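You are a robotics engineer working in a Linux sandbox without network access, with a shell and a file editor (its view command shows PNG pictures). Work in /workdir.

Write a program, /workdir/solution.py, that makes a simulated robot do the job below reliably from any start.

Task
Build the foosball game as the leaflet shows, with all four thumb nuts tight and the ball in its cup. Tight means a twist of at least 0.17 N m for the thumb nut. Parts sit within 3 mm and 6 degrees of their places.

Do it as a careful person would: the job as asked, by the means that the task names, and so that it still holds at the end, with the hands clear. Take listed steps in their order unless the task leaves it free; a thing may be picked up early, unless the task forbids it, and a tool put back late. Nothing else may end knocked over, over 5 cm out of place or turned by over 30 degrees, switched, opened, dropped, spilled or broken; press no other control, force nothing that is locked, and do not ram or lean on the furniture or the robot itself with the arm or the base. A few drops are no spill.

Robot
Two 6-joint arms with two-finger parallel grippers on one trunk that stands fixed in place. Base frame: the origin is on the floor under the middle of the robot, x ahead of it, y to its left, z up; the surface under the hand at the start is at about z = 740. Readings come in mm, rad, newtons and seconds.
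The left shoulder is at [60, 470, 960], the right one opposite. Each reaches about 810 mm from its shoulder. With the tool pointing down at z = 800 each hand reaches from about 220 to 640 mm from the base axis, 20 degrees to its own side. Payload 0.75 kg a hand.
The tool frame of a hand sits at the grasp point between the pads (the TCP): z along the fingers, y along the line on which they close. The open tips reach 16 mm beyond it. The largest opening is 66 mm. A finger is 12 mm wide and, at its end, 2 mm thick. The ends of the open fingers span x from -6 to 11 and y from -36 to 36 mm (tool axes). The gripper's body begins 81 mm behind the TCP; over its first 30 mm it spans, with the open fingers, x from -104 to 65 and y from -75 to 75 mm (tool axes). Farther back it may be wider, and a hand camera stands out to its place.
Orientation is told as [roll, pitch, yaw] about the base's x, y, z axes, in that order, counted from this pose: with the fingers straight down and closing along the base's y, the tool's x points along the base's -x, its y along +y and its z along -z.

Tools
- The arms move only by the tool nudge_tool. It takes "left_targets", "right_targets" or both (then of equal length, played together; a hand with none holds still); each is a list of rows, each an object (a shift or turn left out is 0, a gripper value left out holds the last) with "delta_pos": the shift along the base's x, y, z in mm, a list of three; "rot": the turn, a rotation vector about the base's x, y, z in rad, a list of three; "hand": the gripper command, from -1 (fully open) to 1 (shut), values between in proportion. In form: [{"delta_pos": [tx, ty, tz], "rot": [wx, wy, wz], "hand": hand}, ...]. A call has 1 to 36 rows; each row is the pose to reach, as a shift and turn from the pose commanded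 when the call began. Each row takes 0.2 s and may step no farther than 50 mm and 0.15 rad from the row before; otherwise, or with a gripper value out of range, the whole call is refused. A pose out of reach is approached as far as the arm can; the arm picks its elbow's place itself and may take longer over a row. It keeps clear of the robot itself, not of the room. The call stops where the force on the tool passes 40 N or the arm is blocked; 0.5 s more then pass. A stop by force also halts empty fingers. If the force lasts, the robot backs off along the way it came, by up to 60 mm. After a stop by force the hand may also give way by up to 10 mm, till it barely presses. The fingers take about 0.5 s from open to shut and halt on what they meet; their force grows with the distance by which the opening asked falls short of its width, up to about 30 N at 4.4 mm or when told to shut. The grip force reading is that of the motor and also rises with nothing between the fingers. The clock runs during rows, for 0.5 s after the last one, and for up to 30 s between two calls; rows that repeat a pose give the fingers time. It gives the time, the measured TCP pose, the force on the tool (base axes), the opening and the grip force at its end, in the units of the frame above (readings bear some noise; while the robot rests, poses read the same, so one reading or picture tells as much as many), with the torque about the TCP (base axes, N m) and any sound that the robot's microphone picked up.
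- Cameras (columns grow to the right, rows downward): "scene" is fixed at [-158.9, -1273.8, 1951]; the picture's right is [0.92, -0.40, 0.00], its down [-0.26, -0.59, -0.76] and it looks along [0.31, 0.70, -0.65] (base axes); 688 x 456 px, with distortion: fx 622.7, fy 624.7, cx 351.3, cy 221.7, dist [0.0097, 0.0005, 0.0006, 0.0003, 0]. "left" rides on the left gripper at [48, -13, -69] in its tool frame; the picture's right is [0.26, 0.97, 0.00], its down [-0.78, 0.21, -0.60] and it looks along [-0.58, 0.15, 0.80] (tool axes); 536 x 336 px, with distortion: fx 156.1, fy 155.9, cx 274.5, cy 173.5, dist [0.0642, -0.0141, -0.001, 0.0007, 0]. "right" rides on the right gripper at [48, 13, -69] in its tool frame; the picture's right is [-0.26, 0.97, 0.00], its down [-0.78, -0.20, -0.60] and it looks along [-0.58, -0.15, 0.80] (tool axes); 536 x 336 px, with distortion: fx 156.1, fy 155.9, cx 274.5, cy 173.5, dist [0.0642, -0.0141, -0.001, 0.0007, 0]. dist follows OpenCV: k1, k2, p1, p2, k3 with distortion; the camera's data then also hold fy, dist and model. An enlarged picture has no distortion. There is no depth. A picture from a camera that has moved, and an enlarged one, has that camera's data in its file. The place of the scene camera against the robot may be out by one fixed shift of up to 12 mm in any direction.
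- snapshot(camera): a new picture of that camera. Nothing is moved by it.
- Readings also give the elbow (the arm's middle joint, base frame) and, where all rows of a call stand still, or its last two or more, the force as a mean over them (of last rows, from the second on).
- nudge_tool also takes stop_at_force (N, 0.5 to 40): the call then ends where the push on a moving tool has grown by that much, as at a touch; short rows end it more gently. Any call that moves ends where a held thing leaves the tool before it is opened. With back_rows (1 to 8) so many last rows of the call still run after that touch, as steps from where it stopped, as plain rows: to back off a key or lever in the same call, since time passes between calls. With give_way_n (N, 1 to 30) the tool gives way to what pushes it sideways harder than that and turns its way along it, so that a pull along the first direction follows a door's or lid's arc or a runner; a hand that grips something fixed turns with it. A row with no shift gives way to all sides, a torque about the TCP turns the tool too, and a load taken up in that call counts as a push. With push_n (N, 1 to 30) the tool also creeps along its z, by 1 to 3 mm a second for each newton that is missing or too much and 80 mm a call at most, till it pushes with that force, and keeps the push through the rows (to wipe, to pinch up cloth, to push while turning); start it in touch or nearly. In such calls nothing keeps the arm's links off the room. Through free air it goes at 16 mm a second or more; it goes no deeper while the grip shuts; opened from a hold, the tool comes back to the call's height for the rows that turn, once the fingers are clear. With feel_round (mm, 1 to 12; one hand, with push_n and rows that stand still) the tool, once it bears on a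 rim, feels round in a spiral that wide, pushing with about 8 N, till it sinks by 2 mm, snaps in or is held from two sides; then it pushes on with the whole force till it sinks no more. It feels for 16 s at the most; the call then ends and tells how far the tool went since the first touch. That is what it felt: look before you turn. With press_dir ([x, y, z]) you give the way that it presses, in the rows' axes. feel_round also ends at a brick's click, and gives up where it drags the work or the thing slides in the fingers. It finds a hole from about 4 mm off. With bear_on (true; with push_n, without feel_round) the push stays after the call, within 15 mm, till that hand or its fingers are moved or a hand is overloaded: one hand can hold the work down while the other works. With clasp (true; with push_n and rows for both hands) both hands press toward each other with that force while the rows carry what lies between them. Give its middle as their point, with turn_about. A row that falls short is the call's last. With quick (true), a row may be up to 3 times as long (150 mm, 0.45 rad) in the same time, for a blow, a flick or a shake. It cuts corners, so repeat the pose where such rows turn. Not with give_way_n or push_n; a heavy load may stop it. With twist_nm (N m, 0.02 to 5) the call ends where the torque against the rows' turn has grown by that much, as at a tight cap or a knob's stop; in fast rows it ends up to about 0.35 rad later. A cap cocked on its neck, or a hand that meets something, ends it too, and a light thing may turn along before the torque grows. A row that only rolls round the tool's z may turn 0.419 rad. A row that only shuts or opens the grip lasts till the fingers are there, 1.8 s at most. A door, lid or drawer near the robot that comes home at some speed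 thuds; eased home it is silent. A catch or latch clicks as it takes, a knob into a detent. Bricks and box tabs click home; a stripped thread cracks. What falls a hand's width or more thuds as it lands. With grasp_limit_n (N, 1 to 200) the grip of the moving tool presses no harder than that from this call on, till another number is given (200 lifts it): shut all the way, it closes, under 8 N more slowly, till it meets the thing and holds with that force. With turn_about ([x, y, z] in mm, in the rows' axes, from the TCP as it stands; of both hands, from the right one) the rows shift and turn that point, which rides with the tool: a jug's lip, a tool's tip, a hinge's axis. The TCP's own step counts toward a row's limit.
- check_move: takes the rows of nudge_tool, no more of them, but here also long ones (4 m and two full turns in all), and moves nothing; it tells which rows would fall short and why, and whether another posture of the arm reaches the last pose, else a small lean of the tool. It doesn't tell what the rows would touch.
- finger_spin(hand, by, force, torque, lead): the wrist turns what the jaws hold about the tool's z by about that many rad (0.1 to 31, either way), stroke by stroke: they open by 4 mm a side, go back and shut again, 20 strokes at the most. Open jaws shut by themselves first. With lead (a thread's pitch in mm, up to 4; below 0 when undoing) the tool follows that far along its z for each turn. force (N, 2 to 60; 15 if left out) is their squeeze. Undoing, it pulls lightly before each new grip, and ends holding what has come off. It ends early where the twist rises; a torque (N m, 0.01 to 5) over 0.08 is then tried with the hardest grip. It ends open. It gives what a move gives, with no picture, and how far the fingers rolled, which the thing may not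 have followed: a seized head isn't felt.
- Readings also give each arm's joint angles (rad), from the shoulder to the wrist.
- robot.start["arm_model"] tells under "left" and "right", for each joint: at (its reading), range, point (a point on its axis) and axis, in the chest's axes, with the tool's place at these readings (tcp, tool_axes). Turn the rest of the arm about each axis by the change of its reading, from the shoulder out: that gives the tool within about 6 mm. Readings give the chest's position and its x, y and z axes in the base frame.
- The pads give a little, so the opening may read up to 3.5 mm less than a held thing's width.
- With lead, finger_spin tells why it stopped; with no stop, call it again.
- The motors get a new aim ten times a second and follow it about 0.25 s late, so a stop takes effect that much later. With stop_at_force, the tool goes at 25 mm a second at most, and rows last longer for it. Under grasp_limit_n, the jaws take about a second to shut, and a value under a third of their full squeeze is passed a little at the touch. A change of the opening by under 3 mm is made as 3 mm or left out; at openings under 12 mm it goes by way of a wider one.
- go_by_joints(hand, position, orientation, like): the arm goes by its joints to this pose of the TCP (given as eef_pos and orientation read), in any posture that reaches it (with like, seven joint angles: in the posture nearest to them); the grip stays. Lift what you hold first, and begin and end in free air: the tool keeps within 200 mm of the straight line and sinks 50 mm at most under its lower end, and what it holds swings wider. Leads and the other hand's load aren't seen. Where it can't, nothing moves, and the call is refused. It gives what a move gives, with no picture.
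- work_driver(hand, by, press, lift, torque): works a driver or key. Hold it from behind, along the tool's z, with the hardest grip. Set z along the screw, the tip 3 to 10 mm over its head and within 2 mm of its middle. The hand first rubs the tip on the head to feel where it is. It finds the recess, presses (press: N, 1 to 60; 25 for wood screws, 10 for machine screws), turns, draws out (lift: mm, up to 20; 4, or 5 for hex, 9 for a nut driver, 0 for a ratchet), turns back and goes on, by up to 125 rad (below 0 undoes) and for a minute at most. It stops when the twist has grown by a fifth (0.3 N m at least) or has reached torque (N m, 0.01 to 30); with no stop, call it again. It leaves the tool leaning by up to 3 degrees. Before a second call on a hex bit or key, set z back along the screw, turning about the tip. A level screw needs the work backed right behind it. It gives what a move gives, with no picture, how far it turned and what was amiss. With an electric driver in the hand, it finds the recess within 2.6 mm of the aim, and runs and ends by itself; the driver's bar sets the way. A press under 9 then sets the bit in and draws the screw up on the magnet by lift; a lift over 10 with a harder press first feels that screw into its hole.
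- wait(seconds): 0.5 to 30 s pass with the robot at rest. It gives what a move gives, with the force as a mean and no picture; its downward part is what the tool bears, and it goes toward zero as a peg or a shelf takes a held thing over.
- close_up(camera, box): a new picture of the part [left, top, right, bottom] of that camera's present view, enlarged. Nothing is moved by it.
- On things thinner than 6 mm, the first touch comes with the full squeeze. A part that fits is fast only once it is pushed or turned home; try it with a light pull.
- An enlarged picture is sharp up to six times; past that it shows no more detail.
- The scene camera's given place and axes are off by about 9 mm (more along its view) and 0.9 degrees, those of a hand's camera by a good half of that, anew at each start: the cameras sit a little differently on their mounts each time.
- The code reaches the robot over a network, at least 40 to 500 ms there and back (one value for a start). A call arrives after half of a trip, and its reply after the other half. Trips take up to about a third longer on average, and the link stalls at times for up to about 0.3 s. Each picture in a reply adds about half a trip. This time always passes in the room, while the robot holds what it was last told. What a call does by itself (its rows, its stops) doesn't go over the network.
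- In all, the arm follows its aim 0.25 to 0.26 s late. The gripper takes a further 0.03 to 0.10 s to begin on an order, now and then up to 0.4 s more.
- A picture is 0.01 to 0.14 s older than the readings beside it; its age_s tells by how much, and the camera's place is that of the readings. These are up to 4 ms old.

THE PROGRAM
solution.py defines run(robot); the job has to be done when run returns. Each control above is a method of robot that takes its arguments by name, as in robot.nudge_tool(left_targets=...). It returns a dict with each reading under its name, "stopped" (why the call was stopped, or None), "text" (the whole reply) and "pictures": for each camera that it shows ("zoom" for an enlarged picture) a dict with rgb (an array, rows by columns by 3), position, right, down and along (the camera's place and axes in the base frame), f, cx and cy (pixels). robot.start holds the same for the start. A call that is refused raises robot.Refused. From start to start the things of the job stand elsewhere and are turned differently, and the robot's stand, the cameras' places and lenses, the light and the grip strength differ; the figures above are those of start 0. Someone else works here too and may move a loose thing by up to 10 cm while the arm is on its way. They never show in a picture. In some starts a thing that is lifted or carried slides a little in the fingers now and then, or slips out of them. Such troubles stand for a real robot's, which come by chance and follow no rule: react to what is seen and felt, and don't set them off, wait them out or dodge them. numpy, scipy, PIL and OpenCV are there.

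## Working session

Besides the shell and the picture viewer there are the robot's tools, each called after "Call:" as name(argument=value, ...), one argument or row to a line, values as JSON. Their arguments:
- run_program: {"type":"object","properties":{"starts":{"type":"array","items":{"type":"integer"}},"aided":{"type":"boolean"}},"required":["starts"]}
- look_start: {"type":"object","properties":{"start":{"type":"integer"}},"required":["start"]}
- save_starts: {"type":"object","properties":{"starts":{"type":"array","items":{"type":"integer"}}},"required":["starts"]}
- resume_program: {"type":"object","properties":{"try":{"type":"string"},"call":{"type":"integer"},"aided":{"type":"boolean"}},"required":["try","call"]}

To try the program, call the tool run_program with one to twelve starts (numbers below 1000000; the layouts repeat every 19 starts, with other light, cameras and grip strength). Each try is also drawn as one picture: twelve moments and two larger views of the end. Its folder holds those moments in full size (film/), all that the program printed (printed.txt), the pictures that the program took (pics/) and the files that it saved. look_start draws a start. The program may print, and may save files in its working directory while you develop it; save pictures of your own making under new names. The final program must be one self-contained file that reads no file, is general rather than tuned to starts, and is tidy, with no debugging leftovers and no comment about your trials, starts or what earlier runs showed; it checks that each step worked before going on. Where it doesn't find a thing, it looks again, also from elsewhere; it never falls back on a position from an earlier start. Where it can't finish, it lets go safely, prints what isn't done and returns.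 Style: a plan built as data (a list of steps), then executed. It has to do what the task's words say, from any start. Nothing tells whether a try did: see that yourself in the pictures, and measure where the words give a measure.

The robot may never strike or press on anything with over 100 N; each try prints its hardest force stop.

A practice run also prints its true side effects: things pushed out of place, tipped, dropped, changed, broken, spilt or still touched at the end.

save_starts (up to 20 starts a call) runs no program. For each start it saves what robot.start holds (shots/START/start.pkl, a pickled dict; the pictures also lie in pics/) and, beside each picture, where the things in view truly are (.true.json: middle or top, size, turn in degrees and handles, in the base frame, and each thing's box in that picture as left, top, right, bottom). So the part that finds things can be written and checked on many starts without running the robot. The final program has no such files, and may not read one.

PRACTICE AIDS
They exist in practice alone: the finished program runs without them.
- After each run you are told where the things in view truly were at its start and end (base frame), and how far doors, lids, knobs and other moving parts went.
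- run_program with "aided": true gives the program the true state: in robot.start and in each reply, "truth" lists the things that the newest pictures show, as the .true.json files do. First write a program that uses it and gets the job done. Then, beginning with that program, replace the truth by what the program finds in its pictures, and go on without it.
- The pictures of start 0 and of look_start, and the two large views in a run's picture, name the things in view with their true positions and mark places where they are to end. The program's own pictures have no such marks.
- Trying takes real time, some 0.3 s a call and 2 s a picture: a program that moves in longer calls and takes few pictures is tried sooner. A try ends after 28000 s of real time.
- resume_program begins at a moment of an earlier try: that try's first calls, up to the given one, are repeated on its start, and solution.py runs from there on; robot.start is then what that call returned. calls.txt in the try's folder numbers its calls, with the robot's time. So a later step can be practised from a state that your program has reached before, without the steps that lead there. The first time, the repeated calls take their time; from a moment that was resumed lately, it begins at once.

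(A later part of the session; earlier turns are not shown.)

```bash
cd /workdir && cat src/n_hands.py
```

```text
# ---------------------------------------------------------------- taking, seating and screwing

HOVER = 45.0
STROKE, TIGHT = 2.8, 0.29


class Load:
    """A thing in a hand; `hold` is its pose in the tool's frame."""

    def __init__(self, arm, thing, width):
        self.arm, self.thing, self.width = arm, thing, width
        self.hold, self.opening = inverse(arm.tool) @ thing.pose, OPEN

    @property
    def held(self):
        return -4.5 < self.arm.opening - self.width < 2.5 and self.arm.opening > 1.5

    def ends(self, poses, costs, relief):
        """The best of these poses for the thing as it sits in the fingers."""
        return Ends(self.arm, Grasps([inverse(self.hold)], [self.width], [0]), poses, costs, relief, steepest=55 * DEG)


class Belief:
    """How far a held thing may truly be from where it seems to be: shifts along its x and y, and a turn."""

    def __init__(self):
        self.errors = np.random.default_rng(0).standard_t(4, (2500, 3)) * (0.5, 0.5, 0.25 * DEG)
        self.weights = np.ones(len(self.errors))

    def chances(self, offsets, points):
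        gaps = misses(offsets[:, None] + self.errors, points)
        return np.prod([0.5 - 0.5 * np.tanh((gap - point[4]) / 0.4) for gap, point in zip(gaps, points)], axis=0)

    def best(self, points):
        offsets = np.vstack([np.zeros(3), -self.errors[:300]])
        return offsets[np.argmax(self.chances(offsets, points) @ self.weights - 2 * np.abs(offsets) @ (1, 1, 100))]

    def rule_out(self, offset, points):
        self.weights *= 1 - 0.85 * self.chances(offset[None], points)[0]
        self.weights /= self.weights.mean()


def offset_of(place):
    return np.r_[place[:2, 3], math.atan2(place[1, 0], place[0, 0])]


def misses(offsets, points):
    """By how much the points of a gate are off, in the directions that count, at these offsets."""
    x, y, yaw = np.moveaxis(offsets, -1, 0)
    return [np.hypot(along * (x - yaw * py), across * (y + yaw * px)) for px, py, along, across, _ in points]


def height_of(place, points):
    """How high the highest point of a gate is."""
    return apply(place, [(x, y, 0) for x, y, *_ in points])[:, 2].max()


class Hands(Scout):
    """The things that the hands can do."""

    def __init__(self, robot):
        super().__init__(robot)
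        self.load = None

    def close_looks(self, arm, ahead, half):
        """A near view of what lies `ahead` of the fingers, and a wider one."""
        point = arm.tool[:3, 3] + ahead * arm.tool[:3, 2]
        return [arm.look(point + block((-size,) * 3, (size,) * 3) * (1, 1, 0.3)) for size in half]

    def close_in(self, arm, tool, opening, slack):
        """Slides the open fingers to a pose along their length and shuts them."""
        way = tool[:3, 2]
        arm.glide(shifted(tool, -way * 22), 12, opening=opening)
        for _ in range(3):
            arm.dip(shifted(tool, -way * 15), way)
            miss = apply(inverse(tool), apply(arm.tool, PAD)) - PAD + EZ * 15
            record("close in", None, miss=miss)
            if abs(miss[1]) < slack and abs(miss[0]) < 1.5:
                break
        arm.sink(15 - miss[2], way, 4)
        arm.grip(0)

    def let_go(self, arm, opening):
        arm.relax()
        arm.grip(opening)
        self.load = None
        arm.glide(arm.within_reach(arm.tool @ pose(-EZ * 32)), 8)

    # Taking.

    def hover(self, leg):
        """Looks at a thing from just before the grasp; tells whether it lies as the leg was planned for."""
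        arm, thing = leg.arm, leg.thing
        thing.pose = leg.start
        self.go(arm, arm.within_reach(thing.pose @ leg.grasp @ pose(-EZ * HOVER)), opening=OPEN)
        views = self.close_looks(arm, HOVER + 10, (45, 160) if thing.kind.shape.reach > 40 else (40,))
        if self.refit(views, thing, arm.doubt(thing.pose[:3, 3]) + loose_doubt(thing.kind, thing.pose, 5, 2.5, views[0].eye)) < 0.5:
            raise Trouble(f"the {thing.kind.name} is not as it was")
        return turns_from(thing.pose, leg.start) < 8 * DEG and norm((thing.pose - leg.start)[:3, 3]) < 7

    def take(self, leg):
        arm, thing = leg.arm, leg.thing
        self.close_in(arm, thing.pose @ leg.grasp, leg.openings[0], (leg.openings[0] - leg.width) / 6)
        self.load = Load(arm, thing, leg.width)
        record("shut", None, opening=arm.opening, miss=difference(arm.tool, thing.pose @ leg.grasp))
        if not self.load.held:
            raise Trouble(f"the fingers did not get the {thing.kind.name}")
        arm.glide(arm.within_reach(shifted(arm.tool, EZ * 28)), 6)
        self.sight_load(self.close_looks(arm, 12, (35, 160)), 3.0)

    def sight_load(self, views, slide):
        """Sees how the thing sits in the fingers; it may have slid by about `slide`."""
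        load = self.load
        thing, tool = load.thing, load.arm.tool
        thing.pose = tool @ load.hold
        for size in (slide, 7.0):
            doubt = spread(np.array([0.7, 2, 0.5]) * size, np.array([1, 0.4, 1]) * size, tool, apply(tool, PAD) - thing.pose[:3, 3])
            if load.held and self.refit(views, thing, doubt) > 0.5:
                load.hold = inverse(tool) @ thing.pose
                return
        raise Trouble(f"the {thing.kind.name} does not sit in the fingers as it should")

    # Putting down.

    def set_down(self, place, opening):
        """Puts the held thing down in a free spot."""
        load = self.load
        arm, tool = load.arm, place @ inverse(load.hold)
        self.go(arm, arm.within_reach(shifted(tool, EZ * 22)), load)
        self.sight_load(self.close_looks(arm, 12, (35, 160)), 1.5)
        arm.glide(shifted(place @ inverse(load.hold), EZ * 13), 8)
        arm.dip(shifted(place @ inverse(load.hold), EZ * 5))
        arm.sink((arm.tool @ load.hold)[2, 3] - place[2, 3] + 2.0)
        kind, up = load.thing.kind, place[2, :3]
        rest = kind.rests[np.argmax(kind.rests @ up)]
        load.thing.pose = pose(place[:3, 3], swing(place[:3, :3] @ rest, EZ) @ place[:3, :3])
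        self.let_go(arm, opening)

    def sight_both(self, slide=0.8):
        """The cabinet's pose and the held thing's, both from the same pictures."""
        arm = self.load.arm
        views = self.close_looks(arm, 16, (38, 160))
        self.sight_load(views, slide)
        return self.sight_cabinet(arm, views)

    def insert(self, step, end):
        """Brings the held thing over its seat, turned about like `end`, down through its gates, and lets it go."""
        load, table = self.load, self.table
        arm, kind = load.arm, load.thing.kind
        top = max([level for level, _ in kind.gates] + [3.0])
        for rise, freedom in ((20, math.pi), (10, 35 * DEG)):
            poses, costs = seatings(kind, table.cabinet.pose @ step.release)
            turns = turns_from(poses, end)
            ends = load.ends(poses, np.where(turns <= freedom, costs + turns, np.inf), table.relief(load.thing))
            if not ends.possible[0]:
                raise Trouble(f"the {kind.name} can't be seated as it is held")
            end, target = ends.pose[0], inverse(table.cabinet.pose) @ ends.pose[0]
            over = shifted(end, EZ * (top + rise)) @ inverse(load.hold)
            self.go(arm, arm.within_reach(over), load) if rise == 20 else arm.glide(over, 6)
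            cabinet = self.sight_both(2.0)
        seat, roll, belief = levelled(target), inverse(levelled(target)) @ target, Belief()
        if step.screwed:
            seat = shifted(seat, self.sight_error(cabinet, shifted(target, -EZ * step.above)))
            arm.glide(shifted(cabinet @ seat, EZ * (top + 10)) @ inverse(load.hold), 8)
            cabinet = self.sight_both()
        for level, points in kind.gates or [(0.0, [(0, 0, 1, 1, 1.5)])]:
            cabinet = self.pass_gate(cabinet, seat, roll, level, points, belief)
        self.lower(cabinet @ seat, -2.0 if kind.gates else 0.0)
        self.let_go(arm, ends.opening[0])

    def sight_error(self, cabinet, seat):
        """How far off the held nut appears, along the line of sight: it is set on the rail beside its seat to tell."""
        load = self.load
        arm = load.arm
        tool = max((cabinet @ shifted(seat, EX * 30 * side) @ inverse(load.hold) for side in SIDES), key=arm.room)
        arm.glide(shifted(tool, EZ * 19), 8)
        arm.dip(shifted(tool, EZ * 3))
        arm.sink(arm.tool[2, 3] - tool[2, 3] + 5)
        local = inverse(self.sight_both()) @ arm.tool
        sight = local[:3, :3] @ (arm.mount[:3, 3] - apply(load.hold, NUT.shape.high * EZ))
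        height = (local @ load.hold)[2, 3] - seat[2, 3]
        record("sounded", None, height=height)
        arm.glide(shifted(tool, EZ * 19), 8)
        return sight / sight[2] * np.clip(height, -2.5, 2.5)

    def lower(self, seat, height):
        """Sinks the held thing toward a height over its seat, as long as it follows."""
        arm = self.load.arm
        while True:
            left = (inverse(seat) @ arm.tool @ self.load.hold)[2, 3] - height
            if left < 0.3:
                return
            before = arm.tool[2, 3]
            arm.sink(min(left, 12), step=3)
            if left <= 12 or before - arm.tool[2, 3] < 6:
                return

    def pass_gate(self, cabinet, seat, roll, level, points, belief):
        """Tries the likeliest aims in turn until the held thing sinks below a gate's level."""
        load = self.load
        arm = load.arm

        def now():
            return inverse(cabinet @ seat) @ arm.tool @ load.hold

        self.lower(cabinet @ seat, level + 10)
        for _ in range(20):
            aim = belief.best(points)
            for _ in range(5):
                arm.dip(cabinet @ seat @ flat_pose(*aim[:2], level + 2.5, aim[2]) @ roll @ inverse(load.hold))
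                tried = offset_of(now())
                record("dip", None, aim=aim, tried=tried, height=now()[2, 3] - level)
                chance, best = belief.chances(np.array([tried, aim]), points) @ belief.weights
                if chance > 0.55 * best:
                    break
            if not level:
                return cabinet
            arm.sink(now()[2, 3] - level + 4.5)
            record("peck", None, height=now()[2, 3] - level, offset=offset_of(now()))
            cabinet = self.sight_both()
            record("seen", None, height=height_of(now(), points) - level, offset=offset_of(now()))
            if height_of(now(), points) < level - 1.6:
                return cabinet
            belief.rule_out(tried, points)
        raise Trouble(f"the {load.thing.kind.name} would not go in")

    def is_seated(self, step, thing, arm=None):
        """Looks from two sides whether a thing sits where it should; first from where `arm` let it go."""
        table, kind = self.table, thing.kind
        seat = table.cabinet.pose @ (step.release if step.screwed else step.seat)
        thing.pose = min(seat @ kind.twins, key=lambda twin: turns_from(twin, thing.pose))
        local = inverse(table.cabinet.pose) @ thing.pose
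        ends = np.outer((-1, 1), EX * min(kind.shape.high[0], 80))
        slants = [thing.pose[:3, :3] @ (x, y, -1) for y in (-0.8, 0.8, -0.5, 0.5) for x in (0, -0.4, 0.4)]
        sightings = []
        for _ in range(2):
            if arm and not sightings:
                arm.grip(OPEN)
                views = self.close_looks(arm, 45, (45, 160))
            else:
                arm = self.face(apply(thing.pose, ends + kind.shape.high * EZ), 190, directions=slants, without=[thing])
                if not arm:
                    break
                views = [arm.look(thing.corners(25)), arm.look(table.cabinet.corners())]
            sightings.append((views, self.sight_cabinet(arm, views)))
            slants.sort(key=lambda slant: unit(slant) @ unit(thing.middle - views[0].eye))
        for views, cabinet in sightings:
            for view in views:
                view.pose = table.cabinet.pose @ inverse(cabinet) @ view.pose
        thing.pose = wanted = table.cabinet.pose @ local
        doubt = spread((12 if len(kind.rolls) > 1 else 2, 2, 2), 2.5, wanted)
        share = self.refit([view for views, _ in sightings for view in views], thing, doubt)
        miss = (apply(thing.pose, ends) - apply(wanted, ends)) @ wanted[:3, :3]
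        miss[:, 2] -= np.clip(miss[:, 2], -step.above * step.screwed, 0)
        record("seated", None, miss=miss.round(1).tolist(), share=share)
        if share < 0.45 or (np.abs(miss) > kind.play).any():
            return False
        table.loose.remove(thing)
        table.seated[step] = thing
        return True

    # Screwing.

    def grip_nut(self, arm, step, nut):
        """Centres the open fingers round a nut on its stud and shuts them; tells its height over its seat."""
        views = self.close_looks(arm, arm.tool[2, 3] - nut.pose[2, 3] - 8, (30, 120))
        cabinet = self.sight_cabinet(arm, views)
        nut.pose = cabinet @ shifted(step.seat, EZ * (nut.pose[2, 3] - TABLE - RAIL_TOP))
        share = self.refit(views, nut, spread(0.5, (0.7, 0.7, 1.2)))
        x, y, height = apply(inverse(cabinet @ step.seat), nut.pose[:3, 3])
        if share < 0.5 or math.hypot(x, y) > 2.5:
            self.table.loose.append(self.table.seated.pop(step))
            raise Trouble("the nut is not on its stud")
        tool = pose(nut.pose[:3, 3] + EZ * NUT_GRIP, swing(arm.tool[:3, 2], -EZ) @ arm.tool[:3, :3])
        nut.pose = self.table.cabinet.pose @ shifted(step.seat, EZ * height)
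        if arm.tool[2, 3] > tool[2, 3] + 10:
            arm.glide(shifted(tool, EZ * 8), 8, opening=38)
        for _ in range(3):
            if norm(arm.tool[:2, 3] - tool[:2, 3]) < 0.8 and abs(arm.tool[2, 3] - tool[2, 3]) < 1.2:
                break
            arm.dip(tool)
        arm.grip(0)
        record("nut", None, height=height, miss=difference(arm.tool, tool), opening=arm.opening)
        if not 18 < arm.opening < 26:
            raise Trouble("the fingers did not get the nut")
        return height

    def tighten(self, step):
        """Turns a nut down stroke by stroke, and then slowly until it takes the twist that counts as tight."""
        nut, bound = self.table.seated[step], False
        over = pose(nut.pose[:3, 3] + EZ * (NUT_GRIP + 24), DOWN)
        arm = max(self.arms, key=lambda a: min(a.link.longest - norm(a.link.wrist(over) - a.link.shoulder), 25) - 5 * (a in self.parked))
        over = over @ flat_pose(0, 0, 0, wrap(-STROKE - arm.reading_for(over)[5]))
        self.go(arm, arm.within_reach(over), opening=OPEN)
        for _ in range(18):
            height = self.grip_nut(arm, step, nut)
            if bound:
                tight, bound = self.wring(arm), False
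            else:
                reply = arm.roll(STROKE - arm.read[5], 0.4, min(0.9, max(height, 0)), twist_nm=0.14)
                tight, bound = False, bool(reply["stopped"])
                record("stroke", None, stopped=reply["stopped"], angle=arm.read[5], moment=reply[f"{arm.side}_moment"])
            arm.relax()
            arm.grip(38)
            if tight and height < 2:
                nut.pose = self.table.cabinet.pose @ step.seat
                return arm.glide(arm.within_reach(shifted(arm.tool, EZ * 25)), 8)
            arm.sink(-5, step=5)
            arm.roll(-STROKE - arm.read[5], 0.4)
        raise Trouble("the nut does not get tight")

    def wring(self, arm):
        """Turns a gripped nut in small steps, over a whole facet of its rim; tells whether it is tight."""
        twists = []
        for count in range(13):
            twists.append(arm.roll(0.1, 0.05)[f"{arm.side}_moment"][2])
            record("wring", None, twist=twists[-1], opening=arm.opening)
            if count and sorted(twists)[-2] > TIGHT:
                return True
        return False

    # Towing.

    def grip_pin(self, pin, shift):
        """Takes hold of a stud or pin so that the hand can draw it by this shift."""
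        table, choices = self.table, []
        top = table.cabinet.pose @ pose(PINS[pin])
        for arm in self.arms:
            _, tools, costs = Ends(arm, grasps_of(PIN), top @ PIN.twins, 0.0, table.relief()).all
            room = arm.room(pose((shift.real, shift.imag, 0)) @ tools)
            costs = costs + np.maximum(0, 1.5 - room / 12) + 0.3 * (arm in self.parked) + 0.4 * carried(tools, PAD[None])[:, 0, 2]
            choices += [(cost, arm, tool) for cost, tool in zip(costs, tools)]
        cost, arm, tool = min(choices, key=lambda choice: choice[0], default=(np.inf, None, None))
        if not np.isfinite(cost):
            raise Trouble("no hand can take hold of the cabinet")
        local = inverse(table.cabinet.pose) @ tool
        self.go(arm, arm.within_reach(tool @ pose(-EZ * HOVER)), opening=30)
        cabinet = self.sight_cabinet(arm, self.close_looks(arm, HOVER + 16, (45, 160)), 5)
        self.close_in(arm, cabinet @ local, 17, 2.0)
        if arm.opening > 8:
            arm.grip(17)
            arm.dip(shifted(arm.tool, EZ * 2.5))
            arm.grip(0)
        record("pin", None, opening=arm.opening)
        if not 2.5 < arm.opening < 8:
            raise Trouble("the fingers did not get the pin")
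        return arm

    def station(self, firm, later):
        """Draws the cabinet, pull by pull, to where the firm needs are met, and the later ones as far as can be."""
        table, arm, held = self.table, None, None
        for count in range(45):
            pull = plan_tow(table, self.arms, firm, later, count, held)
            if pull is None:
                break
            pin, whole = pull
            shift = np.array([whole.real, whole.imag, 0]) * min(1, 30 / abs(whole))
            if pin != held or arm.room(shifted(arm.tool, shift)) < 0:
                if arm:
                    self.let_go(arm, 17)
                arm, held = self.grip_pin(pin, whole), pin
                level = arm.tool
            before = arm.tool[:3, 3]
            arm.haul(arm.within_reach(pose(np.r_[before[:2], level[2, 3]] + shift, level[:3, :3])))
            gone = arm.tool[:3, 3] - before
            centre, yaw = towed(*station_of(table.cabinet.pose), flat(PINS[pin]), flat(gone))
            table.move_cabinet(flat_pose(centre[0].real, centre[0].imag, TABLE, yaw[0]))
            record("pull", None, pin=pin, whole=whole, gone=gone, opening=arm.opening, to=table.cabinet.pose)
            if arm.opening < 2.5:
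                raise Trouble("the pin slipped out of the fingers")
            self.sight_cabinet(arm, self.close_looks(arm, 30, (200,)), 6)
        if arm:
            self.let_go(arm, 17)
```

```bash
cd /workdir && cat src/g_kinematics.py src/h_arm.py src/j_table.py
```

```text
# ---------------------------------------------------------------- arm geometry

class Linkage:
    """The six joints of an arm: base, shoulder, elbow, forearm roll, wrist pitch, wrist roll."""

    def __init__(self, model, chest):
        points = np.array(model["point"], float)
        self.shoulder = points[1] + np.round(chest)
        self.upper, self.fore = norm(points[3] - points[1]), norm(points[5] - points[3])
        self.hand = norm(model["tcp"] - points[5])
        self.roll_limit, self.longest = model["range"][6][1] - 0.08, self.upper + self.fore - 9

    def wrist(self, tool):
        return tool[..., :3, 3] - self.hand * tool[..., :3, 2]

    def angles(self, tool):
        """Joint angles for one tool pose or an array of them, elbow up."""
        x, y, z = np.moveaxis(self.wrist(tool) - self.shoulder, -1, 0)
        base, rise = np.arctan2(y, x), np.arctan2(z, np.hypot(x, y))
        span = np.minimum(np.sqrt(x * x + y * y + z * z), self.upper + self.fore - 1e-3)
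        excess = self.upper ** 2 - self.fore ** 2
        upper = rise + np.arccos(np.clip((span ** 2 + excess) / (2 * self.upper * span), -1, 1))
        fore = rise - np.arccos(np.clip((span ** 2 - excess) / (2 * self.fore * span), -1, 1))
        side = np.stack([-np.sin(base), np.cos(base), 0 * base], -1)
        ahead = np.stack([np.cos(fore) * np.cos(base), np.cos(fore) * np.sin(base), np.sin(fore)], -1)
        fingers = tool[..., :3, 2]
        hinge = unit(np.cross(ahead, fingers))
        twist = np.arctan2((np.cross(side, hinge) * ahead).sum(-1), (side * hinge).sum(-1))
        pitch = np.arccos(np.clip((ahead * fingers).sum(-1), -1, 1))
        roll = np.arctan2((hinge * tool[..., :3, 0]).sum(-1), (hinge * tool[..., :3, 1]).sum(-1))
        return np.stack([base, -upper, upper - fore, twist, pitch, roll], -1)

    def room(self, angles):
        """How well these angles can be reached, roughly in mm to spare; below 0 they cannot."""
        span = np.sqrt(self.upper ** 2 + self.fore ** 2 + 2 * self.upper * self.fore * np.cos(angles[..., 2]))
        return np.minimum.reduce([self.longest - span, span - 170, (-0.19 - angles[..., 1]) * 150,
                                  (angles[..., 4] - 0.3) * 150, (2.1 - angles[..., 4]) * 150,
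                                  (self.roll_limit - np.abs(angles[..., 5])) * 150,
                                  (1.7 - np.abs(angles[..., 3])) * 150, (1.8 - np.abs(angles[..., 0])) * 150])

    def chain(self, angles):
        """The tool pose, and each joint's axis and a point on it."""
        rotation, point, axes, points = np.eye(3), self.shoulder.copy(), [], []
        for angle, axis, length in zip(angles, (EZ, EY, EY, EX, EY, EX), (0, self.upper, self.fore, 0, self.hand, 0)):
            axes.append(rotation @ axis)
            points.append(point)
            rotation = rotation @ turn(axis * angle)
            point = point + length * rotation[:, 0]
        return pose(point, rotation @ turn(EY * math.pi / 2)), np.array(axes), np.array(points)

    def tool(self, angles):
        return self.chain(angles)[0]

    def sag(self, angles):
        """Gravity's torque on each joint, in kg m."""
        tool, axes, points = self.chain(angles)
        masses = ((0.8, 1, (points[1] + points[2]) / 2), (0.7, 2, (points[2] + points[4]) / 2),
                  (0.8, 5, tool[:3, 3] - 110 * tool[:3, 2] - 10 * tool[:3, 0]))
        torque = np.zeros(6)
        for mass, last, centre in masses:
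            torque[:last + 1] += mass * np.cross(centre - points, axes)[:last + 1, 2]
        return torque / 1000


# ---------------------------------------------------------------- an arm with its camera

OPEN = 66.0
MIRROR = np.diag([1.0, -1.0, 1.0, 1.0])
DEAD_BAND = np.array([0.12, 0.15, 0.13, 0.17, 0.22, 0.16]) * DEG
DROOP, DRAG = 1.5 * DEG, 0.9 * DEG
ROW_SHIFT, ROW_TURN, CALL_ROWS = 48.0, 0.145, 36
DIP, BASE_GIVE = 7.0, 14.0
WORKING_POSTURE = np.array([0.0, -0.5, 1.0, 0.0, 1.1, 0.0])
ERROR_SIZES = np.r_[[0.3 * DEG] * 3, [1.5] * 3, [2 * DEG] * 6, [1.0 * DEG] * 3, [0.8 * DEG] * 3, [6.0, 6.0, 9.0]]


class Trouble(Exception):
    """Something did not go as planned; the step may be tried again."""


class Arm:
    """Moves one hand in true coordinates.

    The readings are off by `errors`: a twist of the base, six joint offsets, the give of
    three joints under weight, and a twist of the camera on its mount.
    """

    def __init__(self, robot, side):
        self.robot, self.side, self.sign = robot, side, 1 if side == "left" else -1
        self.link = Linkage(robot.start["arm_model"][side], robot.start["chest position"])
        self.lens = {key: value for key, value in robot.start["pictures"][side].items() if key != "rgb"}
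        self.blank = View(robot.start["pictures"][side])
        self.errors, self.error_doubt = np.zeros(len(ERROR_SIZES)), np.diag(ERROR_SIZES ** 2)
        self.slack, self.bias, self.tint = np.zeros(6), np.zeros(6), np.zeros(3)
        self.note(robot.start)
        self.aim = self.halt()
        self.given_mount = inverse(self.link.tool(self.read)) @ self.blank.pose

    def note(self, reply):
        side = self.side
        tool = pose(reply[f"{side}_eef_pos"], Rotation.from_euler("xyz", reply[f"{side}_orientation"]).as_matrix() @ DOWN)
        self.read = self.link.angles(tool) + self.slack
        self.opening, self.reply, self.just_read = float(reply[f"{side}_opening"]), reply, True
        return reply

    # From readings to true poses and back.

    @property
    def base(self):
        shoulder = pose(self.link.shoulder)
        return moved(shoulder, self.errors[:6]) @ inverse(shoulder)

    @property
    def mount(self):
        return moved(self.given_mount, self.errors[15:])

    def offsets(self, read):
        give = np.zeros(6)
        give[[1, 2, 4]] = self.errors[12:15] * self.link.sag(read)[[1, 2, 4]]
        return self.errors[6:12] + give

    def tool_at(self, read):
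        return self.base @ self.link.tool(read + self.offsets(read))

    @property
    def tool(self):
        return self.tool_at(self.read)

    def reading_for(self, tool):
        angles = self.link.angles(inverse(self.base) @ tool)
        return angles - self.offsets(angles - self.errors[6:12])

    def levers(self, read, point):
        """The twist that each error gives to something at this point that rides on the camera."""
        tool, axes, points = self.link.chain(read + self.offsets(read))
        base, tool = self.base, self.base @ tool

        def hinges(directions, through):
            return np.vstack([directions.T, np.cross(directions, point - through).T])

        def slides(directions):
            return np.vstack([np.zeros((3, 3)), directions.T])

        joints = hinges(axes @ base[:3, :3].T, apply(base, points))
        return np.hstack([hinges(np.eye(3), self.link.shoulder), slides(np.eye(3)), joints,
                          (joints * self.link.sag(read))[:, [1, 2, 4]],
                          hinges(tool[:3, :3].T, (tool @ self.mount)[:3, 3]), slides(tool[:3, :3].T)])

    def doubt(self, point):
        """How far off something at this point may appear in the camera."""
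        levers = self.levers(self.read, point)
        return levers @ self.error_doubt @ levers.T + spread(0.3, 1.2, about=self.tool[:3, 3] - point)

    # Pictures.

    def fingers(self, shape=FINGER_SHADOW):
        return [(shape, flip @ pose(EY * self.opening / 2)) for flip in (np.eye(4), MIRROR)]

    def look(self, points=None):
        """A view from the hand's camera, enlarged on these points."""
        if points is None:
            picture = self.robot.snapshot(camera=self.side)["pictures"][self.side]
        else:
            picture = self.robot.close_up(camera=self.side, box=self.frame(points))["pictures"]["zoom"]
        view = View(picture)
        read = self.link.angles(view.pose @ inverse(self.given_mount))
        if self.just_read:
            self.slack = self.slack + read - self.read
        self.read, self.just_read = read, False
        view.read, view.pose, view.tint = read, self.tool @ self.mount, self.tint
        view.fingers = [(shape, inverse(self.mount) @ place) for shape, place in self.fingers()]
        return view

    def frame(self, points):
        """The box of the camera's picture that holds these points."""
        size = self.blank.size
        local = apply(inverse(self.tool @ self.mount), points)
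        flat = np.clip(local[:, :2] / np.maximum(local[:, 2:], 15), -1.8, 1.8)
        squares = np.minimum((flat ** 2).sum(1, keepdims=True), 3)
        k1, k2 = np.asarray(self.lens.get("dist", (0, 0)))[:2]
        pixels = np.clip(flat * (1 + k1 * squares + k2 * squares ** 2) * self.blank.f + self.blank.centre, 0, size)
        low, high = pixels.min(0), pixels.max(0)
        half = size / 2 * np.clip(((high - low + 8) / size).max(), 1 / 6, 0.98)
        middle = np.clip((low + high) / 2, half, size - half)
        return [float(v) for v in (*(middle - half), *(middle + half))]

    # Moves.

    def lead(self, read, way):
        """How far the command has to run ahead of joints that move this way."""
        sag = self.link.sag(read)
        return way * (DEAD_BAND + DRAG * np.abs(sag)) - DROOP * sag + self.bias

    def halt(self):
        """What the robot commands at the start and after a stop: the pose it is in, with its weight made up for."""
        return self.read - DROOP * self.link.sag(self.read)

    def learn(self, miss):
        self.bias = np.clip(self.bias - miss, -3 * DEG, 3 * DEG)

    def follow(self, path, opening=None, free=True, **options):
        """Leads the joints through these readings. In free air, what they miss corrects later commands."""
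        track = np.vstack([self.read, path])
        ways = np.clip((track[1:] - track[np.maximum(np.arange(len(path)) - 2, 0)]) / (0.04 * DEG), -1, 1)
        self.command([read + self.lead(read, way) for read, way in zip(path, ways)], opening, **options)
        if free:
            self.learn(np.where(np.abs(ways[-1]) == 1, 0.4, 0) * (self.read - path[-1]))

    def rows(self, before, after):
        """Aims from one to another, in steps that are short enough for a row each."""
        step = difference(self.link.tool(after), self.link.tool(before))
        count = math.ceil(max(norm(step[:3]) / ROW_TURN, norm(step[3:]) / ROW_SHIFT))
        if count <= 1:
            return [after]
        marks = np.linspace(before, after, count + 1)
        return [row for pair in zip(marks, marks[1:]) for row in self.rows(*pair)]

    def nudge(self, targets, **options):
        try:
            return self.note(self.robot.nudge_tool(**{f"{self.side}_targets": targets}, **options))
        except self.robot.Refused as refusal:
            raise Trouble(f"a move of the {self.side} arm was refused: {refusal}") from refusal

    def command(self, aims, opening=None, **options):
        rows = [row for pair in zip([self.aim] + aims, aims) for row in self.rows(*pair)]
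        for first in range(0, len(rows), CALL_ROWS):
            chunk, origin = rows[first:first + CALL_ROWS], self.link.tool(self.aim)
            steps = [difference(self.link.tool(aim), origin) for aim in chunk]
            targets = [{"delta_pos": step[3:].tolist(), "rot": step[:3].tolist()} for step in steps]
            if opening is not None:
                targets[0]["hand"] = float(np.clip(1 - 2 * opening / OPEN, -1, 1))
            reply = self.nudge(targets, **options)
            self.aim = chunk[-1].copy()
            if reply["stopped"]:
                self.aim = self.halt()
                raise Trouble(f"the {self.side} arm was stopped: {reply['stopped']}")

    def line(self, start, end, step=40.0):
        """Readings along a straight line between two tool poses."""
        twist = difference(end, start)
        count = int(max(norm(twist[3:]) / step, norm(twist[:3]) / min(0.13, step * 0.01))) + 1
        return [self.reading_for(moved(start, twist * (k + 1) / count)) for k in range(count)]

    def arc(self, start, end):
        """Readings along the way on which all joints turn evenly between two tool poses."""
        a, b = self.reading_for(start), self.reading_for(end)
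        marks = [self.link.tool(a + (b - a) * share) for share in np.linspace(0, 1, 9)]
        steps = np.array([difference(p, q) for p, q in zip(marks[1:], marks)])
        count = int(8 * max(np.linalg.norm(steps[:, :3], axis=1).max() / 0.135,
                            np.linalg.norm(steps[:, 3:], axis=1).max() / 42)) + 1
        return [a + (b - a) * (k + 1) / count for k in range(count)]

    def glide(self, tool, step=40.0, **options):
        self.follow(self.line(self.tool, tool, step), **options)

    def grip(self, opening, **options):
        self.command([self.aim], opening, **options)

    def sweep(self, tool, **options):
        self.follow(self.arc(self.tool, tool), **options)

    def relax(self):
        """Takes the strain out of the joints, so that the hand won't spring when it lets go."""
        self.command([self.read + self.lead(self.read, 0)])

    def slope(self, tool, way):
        """How the readings change for each mm that the hand goes this way from a pose."""
        return (self.reading_for(tool) - self.reading_for(shifted(tool, -5 * way))) / 5

    def dip(self, tool, way=-EZ):
        """Backs off and comes to a pose along `way`, with every joint from the same side each time.

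        Friction then repeats itself, so what one dip misses corrects the next.
        """
        if norm(tool[:3, 3] - self.tool[:3, 3]) > 40 or turns_from(tool, self.tool) > 20 * DEG:
            raise Trouble(f"the {self.side} hand is not near its aim")
        goal, slope = self.reading_for(tool), self.slope(tool, way)
        side = np.where(slope > -0.01 * DEG, 1.0, -1.0)
        slant = side * np.maximum(np.abs(slope), 0.045 * DEG)
        back = DIP + (self.tool[:3, 3] - tool[:3, 3]) @ way
        stages = [(read, -side * (np.abs(slope) > 0.01 * DEG))
                  for read in self.line(self.tool, shifted(self.tool, -way * back), 8) * int(back > 0)]
        stages += [(goal - slant * DIP, -side)] * 2 + [(goal - slant * left, side) for left in (4.5, 2.5, 0.9, 0)]
        self.command([read + self.lead(read, ways) for read, ways in stages])
        record("dipped", None, miss=difference(self.tool, tool), joints=(self.read - goal) / DEG * [DEG, DEG, DEG, 1, 1, 1], side=side.astype(int).tolist(), bias=self.bias / DEG * [DEG, DEG, DEG, 1, 1, 1])
        miss = norm(self.tool[:3, 3] - tool[:3, 3])
        self.learn(np.interp(miss, (1.5, 4, 7, 20), (0.4, 0.75, 0.75, 0.25)) * (self.read - goal))

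    def sink(self, depth, way=-EZ, step=1.7):
        """Goes on after a dip, or with a negative depth comes back, without looking at the readings."""
        origin = self.link.tool(self.aim)
        way = way @ self.base[:3, :3]
        depths = np.linspace(0, depth, math.ceil(abs(depth) / step) + 1)[1:]
        self.command([self.link.angles(shifted(origin, way * d)) for d in depths])

    def haul(self, tool):
        """Drags something along a line in short stages; each makes up for part of what the joints gave before."""
        path = self.line(self.tool, tool, 9)
        strain = np.zeros(6)
        strain[0] = BASE_GIVE * (path[-1] - self.read)[0] / max(norm((tool - self.tool)[:3, 3]), 5)
        for count, read in enumerate(path + [path[-1]] * 3):
            aim = read + self.lead(read, np.clip((read - self.read) / (0.4 * DEG), -1, 1)) + strain
            self.command([(self.aim + aim) / 2, aim])
            record("hauled", None, miss=difference(self.tool, self.tool_at(read)), strain=strain / DEG * [DEG, DEG, DEG, 1, 1, 1], opening=self.opening)
            strain += 0.45 * (read - self.read)
            if count >= len(path) - 1 and norm((tool - self.tool)[:3, 3]) < 5:
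                break

    def roll(self, angle, step, sink=0.0, **options):
        """Turns the wrist alone, in rows of `step`, while the hand sinks a little."""
        origin, count, targets = self.link.tool(self.aim), math.ceil(abs(angle) / step), []
        for share in np.arange(1, count + 1) / count:
            end = shifted(origin @ flat_pose(0, 0, 0, angle * share), -EZ * sink * share)
            change = difference(end, origin)
            targets.append({"delta_pos": change[3:].tolist(), "rot": change[:3].tolist()})
        reply = self.nudge(targets, **options)
        self.aim = self.halt() if reply["stopped"] else self.link.angles(end)
        return reply

    # Reach.

    def room(self, tools):
        """How well one pose or an array of them can be reached, roughly in mm to spare."""
        return self.link.room(self.link.angles(inverse(self.base) @ tools) - self.offsets(WORKING_POSTURE))

    def within_reach(self, tool, pull=0.0):
        """The pose, drawn toward the shoulder by `pull` and as much more as its reach needs."""
        inward = unit((self.link.shoulder - self.link.wrist(tool)) * [1, 1, 0])
        while norm(self.link.wrist(shifted(tool, inward * pull)) - self.link.shoulder) > self.link.longest and pull < 400:
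            pull += 2
        return shifted(tool, inward * pull)


# ---------------------------------------------------------------- what stands where

CELL, MAP_ORIGIN, MAP_SIZE = 2.0, np.array([60.0, -800.0]), np.array([480, 800])
MARGINS = (0, 2, 4, 8, 16)
STAND_FRONT, STAND_TOP = 175.0, 825.0


@functools.lru_cache(maxsize=80)
def stamp(shape, packed_pose):
    """The cells of the map under a body, and its heights there."""
    place = np.frombuffer(packed_pose).reshape(4, 4)
    corners = (apply(place, shape.corners)[:, :2] - MAP_ORIGIN) / CELL
    low = np.clip(corners.min(0).astype(int), 0, MAP_SIZE - 1)
    high = np.clip(corners.max(0).astype(int) + 2, low + 1, MAP_SIZE)
    heights = from_above(shape, place, grid(*map(np.arange, low, high)) * CELL + MAP_ORIGIN)[0]
    return tuple(map(slice, low, high)), heights.reshape(high - low).astype(np.float32)


class Relief:
    """The height of the highest thing over each spot; in further layers, within the MARGINS of it."""

    def __init__(self, bodies, edge=(0.0, 0.0)):
        heights = np.full(MAP_SIZE, TABLE, np.float32)
        xs, ys = (low + CELL * np.arange(size) for low, size in zip(MAP_ORIGIN, MAP_SIZE))
        heights[xs[:, None] < edge[0] + edge[1] * ys] = 0
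        heights[xs < STAND_FRONT] = STAND_TOP
        for shape, place in bodies:
            cells, tops = stamp(shape, place.tobytes())
            heights[cells] = np.maximum(heights[cells], tops)
        discs = (cv2.getStructuringElement(cv2.MORPH_ELLIPSE, (2 * int(margin / CELL) + 1,) * 2) for margin in MARGINS)
        self.layers = [cv2.dilate(heights, disc) for disc in discs]

    def under(self, points, margin=0):
        x, y = np.moveaxis(np.clip((points[..., :2] - MAP_ORIGIN) / CELL + 0.5, 0, MAP_SIZE - 1).astype(int), -1, 0)
        return self.layers[MARGINS.index(margin)][x, y]

    def gap(self, points, margin=0):
        """How high the lowest of each set of points is over what lies under it."""
        return (points[..., 2] - self.under(points, margin)).min(-1)


class Table:
    """All that is known to be on the table, and its near edge: x at y = 0, and its slope."""

    def __init__(self, cabinet):
        self.cabinet, self.edge = Thing(FRAME, cabinet), (STAND_FRONT, 0.0)
        self.fixtures, self.loose, self.seated = [], [], {}

    @property
    def assembly(self):
        return [self.cabinet, *self.seated.values()]

    def bodies(self, *without):
        return [thing.body for thing in self.assembly + self.fixtures + self.loose if thing not in without]

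    def masks(self):
        """The leaflet's pictures must not be taken for parts."""
        return [thing.body for thing in self.fixtures if thing.kind is LEAFLET]

    def relief(self, *without):
        return Relief(self.bodies(*without), self.edge)

    def sunken(self, thing):
        """How deep a thing seems to be in the table or the tray, where it cannot be."""
        corners = apply(thing.pose, thing.kind.shape.corners)
        lowest = corners[corners[:, 2] < corners[:, 2].min() + 1.5]
        ground = min(np.median(self.relief(*self.loose).under(lowest)), TABLE + BOARD)
        return max(0.0, ground - lowest[:, 2].min())

    def inside(self):
        """The loose things that lie in or on the cabinet."""
        local = inverse(self.cabinet.pose)
        return [t for t in self.loose if (np.abs(apply(local, t.middle) - (0, 0, 100)) < (147, 85, 75)).all()]

    def move_cabinet(self, place):
        change = place @ np.linalg.inv(self.cabinet.pose)
        for thing in self.assembly + self.inside():
            thing.pose = change @ thing.pose


# ---------------------------------------------------------------- the gripper's bulk

def finger_points():
    """Points on both shut fingers, tips first."""
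    points = []
    for z in (16, 12, 7, 0, -8, -18, -30, -44, -60, -76):
        share = min((16 - z) / 60, 1)
        xs = np.linspace(-2.5 - 20 * share, 8 + 14 * share, 3 + int(3 * share))
        points += [(x, s * (0.1 + y), z) for x in xs for y in (4.7 * share, 1.7 + 23.3 * share) for s in SIDES]
    return np.array(points)


FINGER_POINTS, TIP_POINTS = finger_points(), 12
BODY_POINTS = np.vstack([
    grid(np.linspace(-25, 25, 4), np.linspace(-75, 75, 10), [-75]), grid((38, 52, 66), (-36, -12, 12, 36), (-65, -92)),
    grid(np.linspace(-110, -50, 5), (-25, 0, 25), [-89]), grid([-110], (-25, 0, 25), (-112, -135)),
    grid((-40, 0, 40), (-40, 0, 40), (-135, -180, -230))])
GRAZE = 8.0
PAD, CAMERA = np.array([2.7, 0.0, 16.0]), np.array([48.0, 0.0, -69.0])


def carried(tools, points):
    """Points in the tool's frame (one set, or a set for each), at each of these tool poses."""
    return points @ np.swapaxes(tools[..., :3, :3], -1, -2) + tools[..., None, :3, 3]


def opened(openings):
    return FINGER_POINTS + np.sign(FINGER_POINTS * EY) * np.asarray(openings, float)[..., None, None] / 2


def snags(relief, tools, openings):
    """What it costs that the gripper comes near other things at these poses; inf where it would strike them."""
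    fingers = carried(tools, opened(openings))
    cost = sum(price * (relief.gap(fingers, margin) < 0.3) for margin, price in ((0, GRAZE), (2, 1.8), (4, 0.6), (8, 0.25)))
    strikes = (relief.gap(fingers[:, :TIP_POINTS]) < 0.3) | (relief.gap(fingers) < -14)
    return np.where(strikes | (relief.gap(carried(tools, BODY_POINTS), 8) < 2), np.inf, cost)


def route(arm, goal, relief, load=np.zeros((0, 3))):
    """Readings along a way to a tool pose: straight up, across no higher than needed, and straight down."""
    start, bulk = arm.tool, np.vstack([opened(OPEN)[::3], opened(0)[:TIP_POINTS], BODY_POINTS, load])

    def column(tool, level, pull):
        heights = np.linspace(0, max(0.0, level - tool[2, 3]), int(max(0.0, level - tool[2, 3]) / 25) + 2)
        return [arm.within_reach(shifted(tool, EZ * h), pull * (h == heights[-1])) for h in heights[1:]]

    for pull, rise in itertools.product((0, 90), range(0, 260, 25)):
        level = min(start[2, 3], goal[2, 3]) + rise
        up, down = column(start, level, pull), column(goal, level, pull)
        across = arm.arc(up[-1], down[-1])
        tools = [up[-1]] + [arm.tool_at(read) for read in across]
        tools = np.array(tools + [between(a, b, 0.5) for a, b in zip(tools, tools[1:])])
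        if relief.gap(carried(tools, bulk), 16).min() > 16:
            return [arm.reading_for(tool) for tool in up] + across + [arm.reading_for(tool) for tool in down[-2::-1] + [goal]]
    raise Trouble(f"there is no free way for the {arm.side} arm")


def viewpoint(arm, points, distance, directions, relief, bodies=()):
    """The best tool pose from which the camera sees these points along one of the directions, or None.

    Earlier directions are preferred. The fingers hide the lower part of the picture.
    """
    target, best = points.mean(0), (np.inf, None)
    for rank, direction in enumerate(unit(directions)):
        eye = target - distance * direction
        rays = unit(points - eye)
        hidden = (cast(bodies, eye, rays)[0] < np.linalg.norm(points - eye, axis=1) - 25).mean()
        cameras = pose(eye, swing(EZ, direction)) @ spins(24) @ pose(rotation=turn(-EX * 30 * DEG))
        tools = cameras @ inverse(arm.mount)
        x, y, z = np.moveaxis(rays @ cameras[:, :3, :3], -1, 0)
        missed = ((np.abs(x) > 1.6 * z) | (y < -1.07 * z) | (y > -0.2 * z)).mean(1)
        swung = np.abs(arm.link.angles(tools)[:, 5] - arm.read[5])
        costs = 0.1 * rank + 3 * missed + 3 * hidden + 0.02 * swung
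        bulk = carried(tools, np.vstack([opened(OPEN), BODY_POINTS]))
        costs[(arm.room(tools) < 4) | (relief.gap(bulk, 16) < 20)] = np.inf
        if costs.min() < best[0]:
            best = costs.min(), tools[costs.argmin()]
    return best[1]
```

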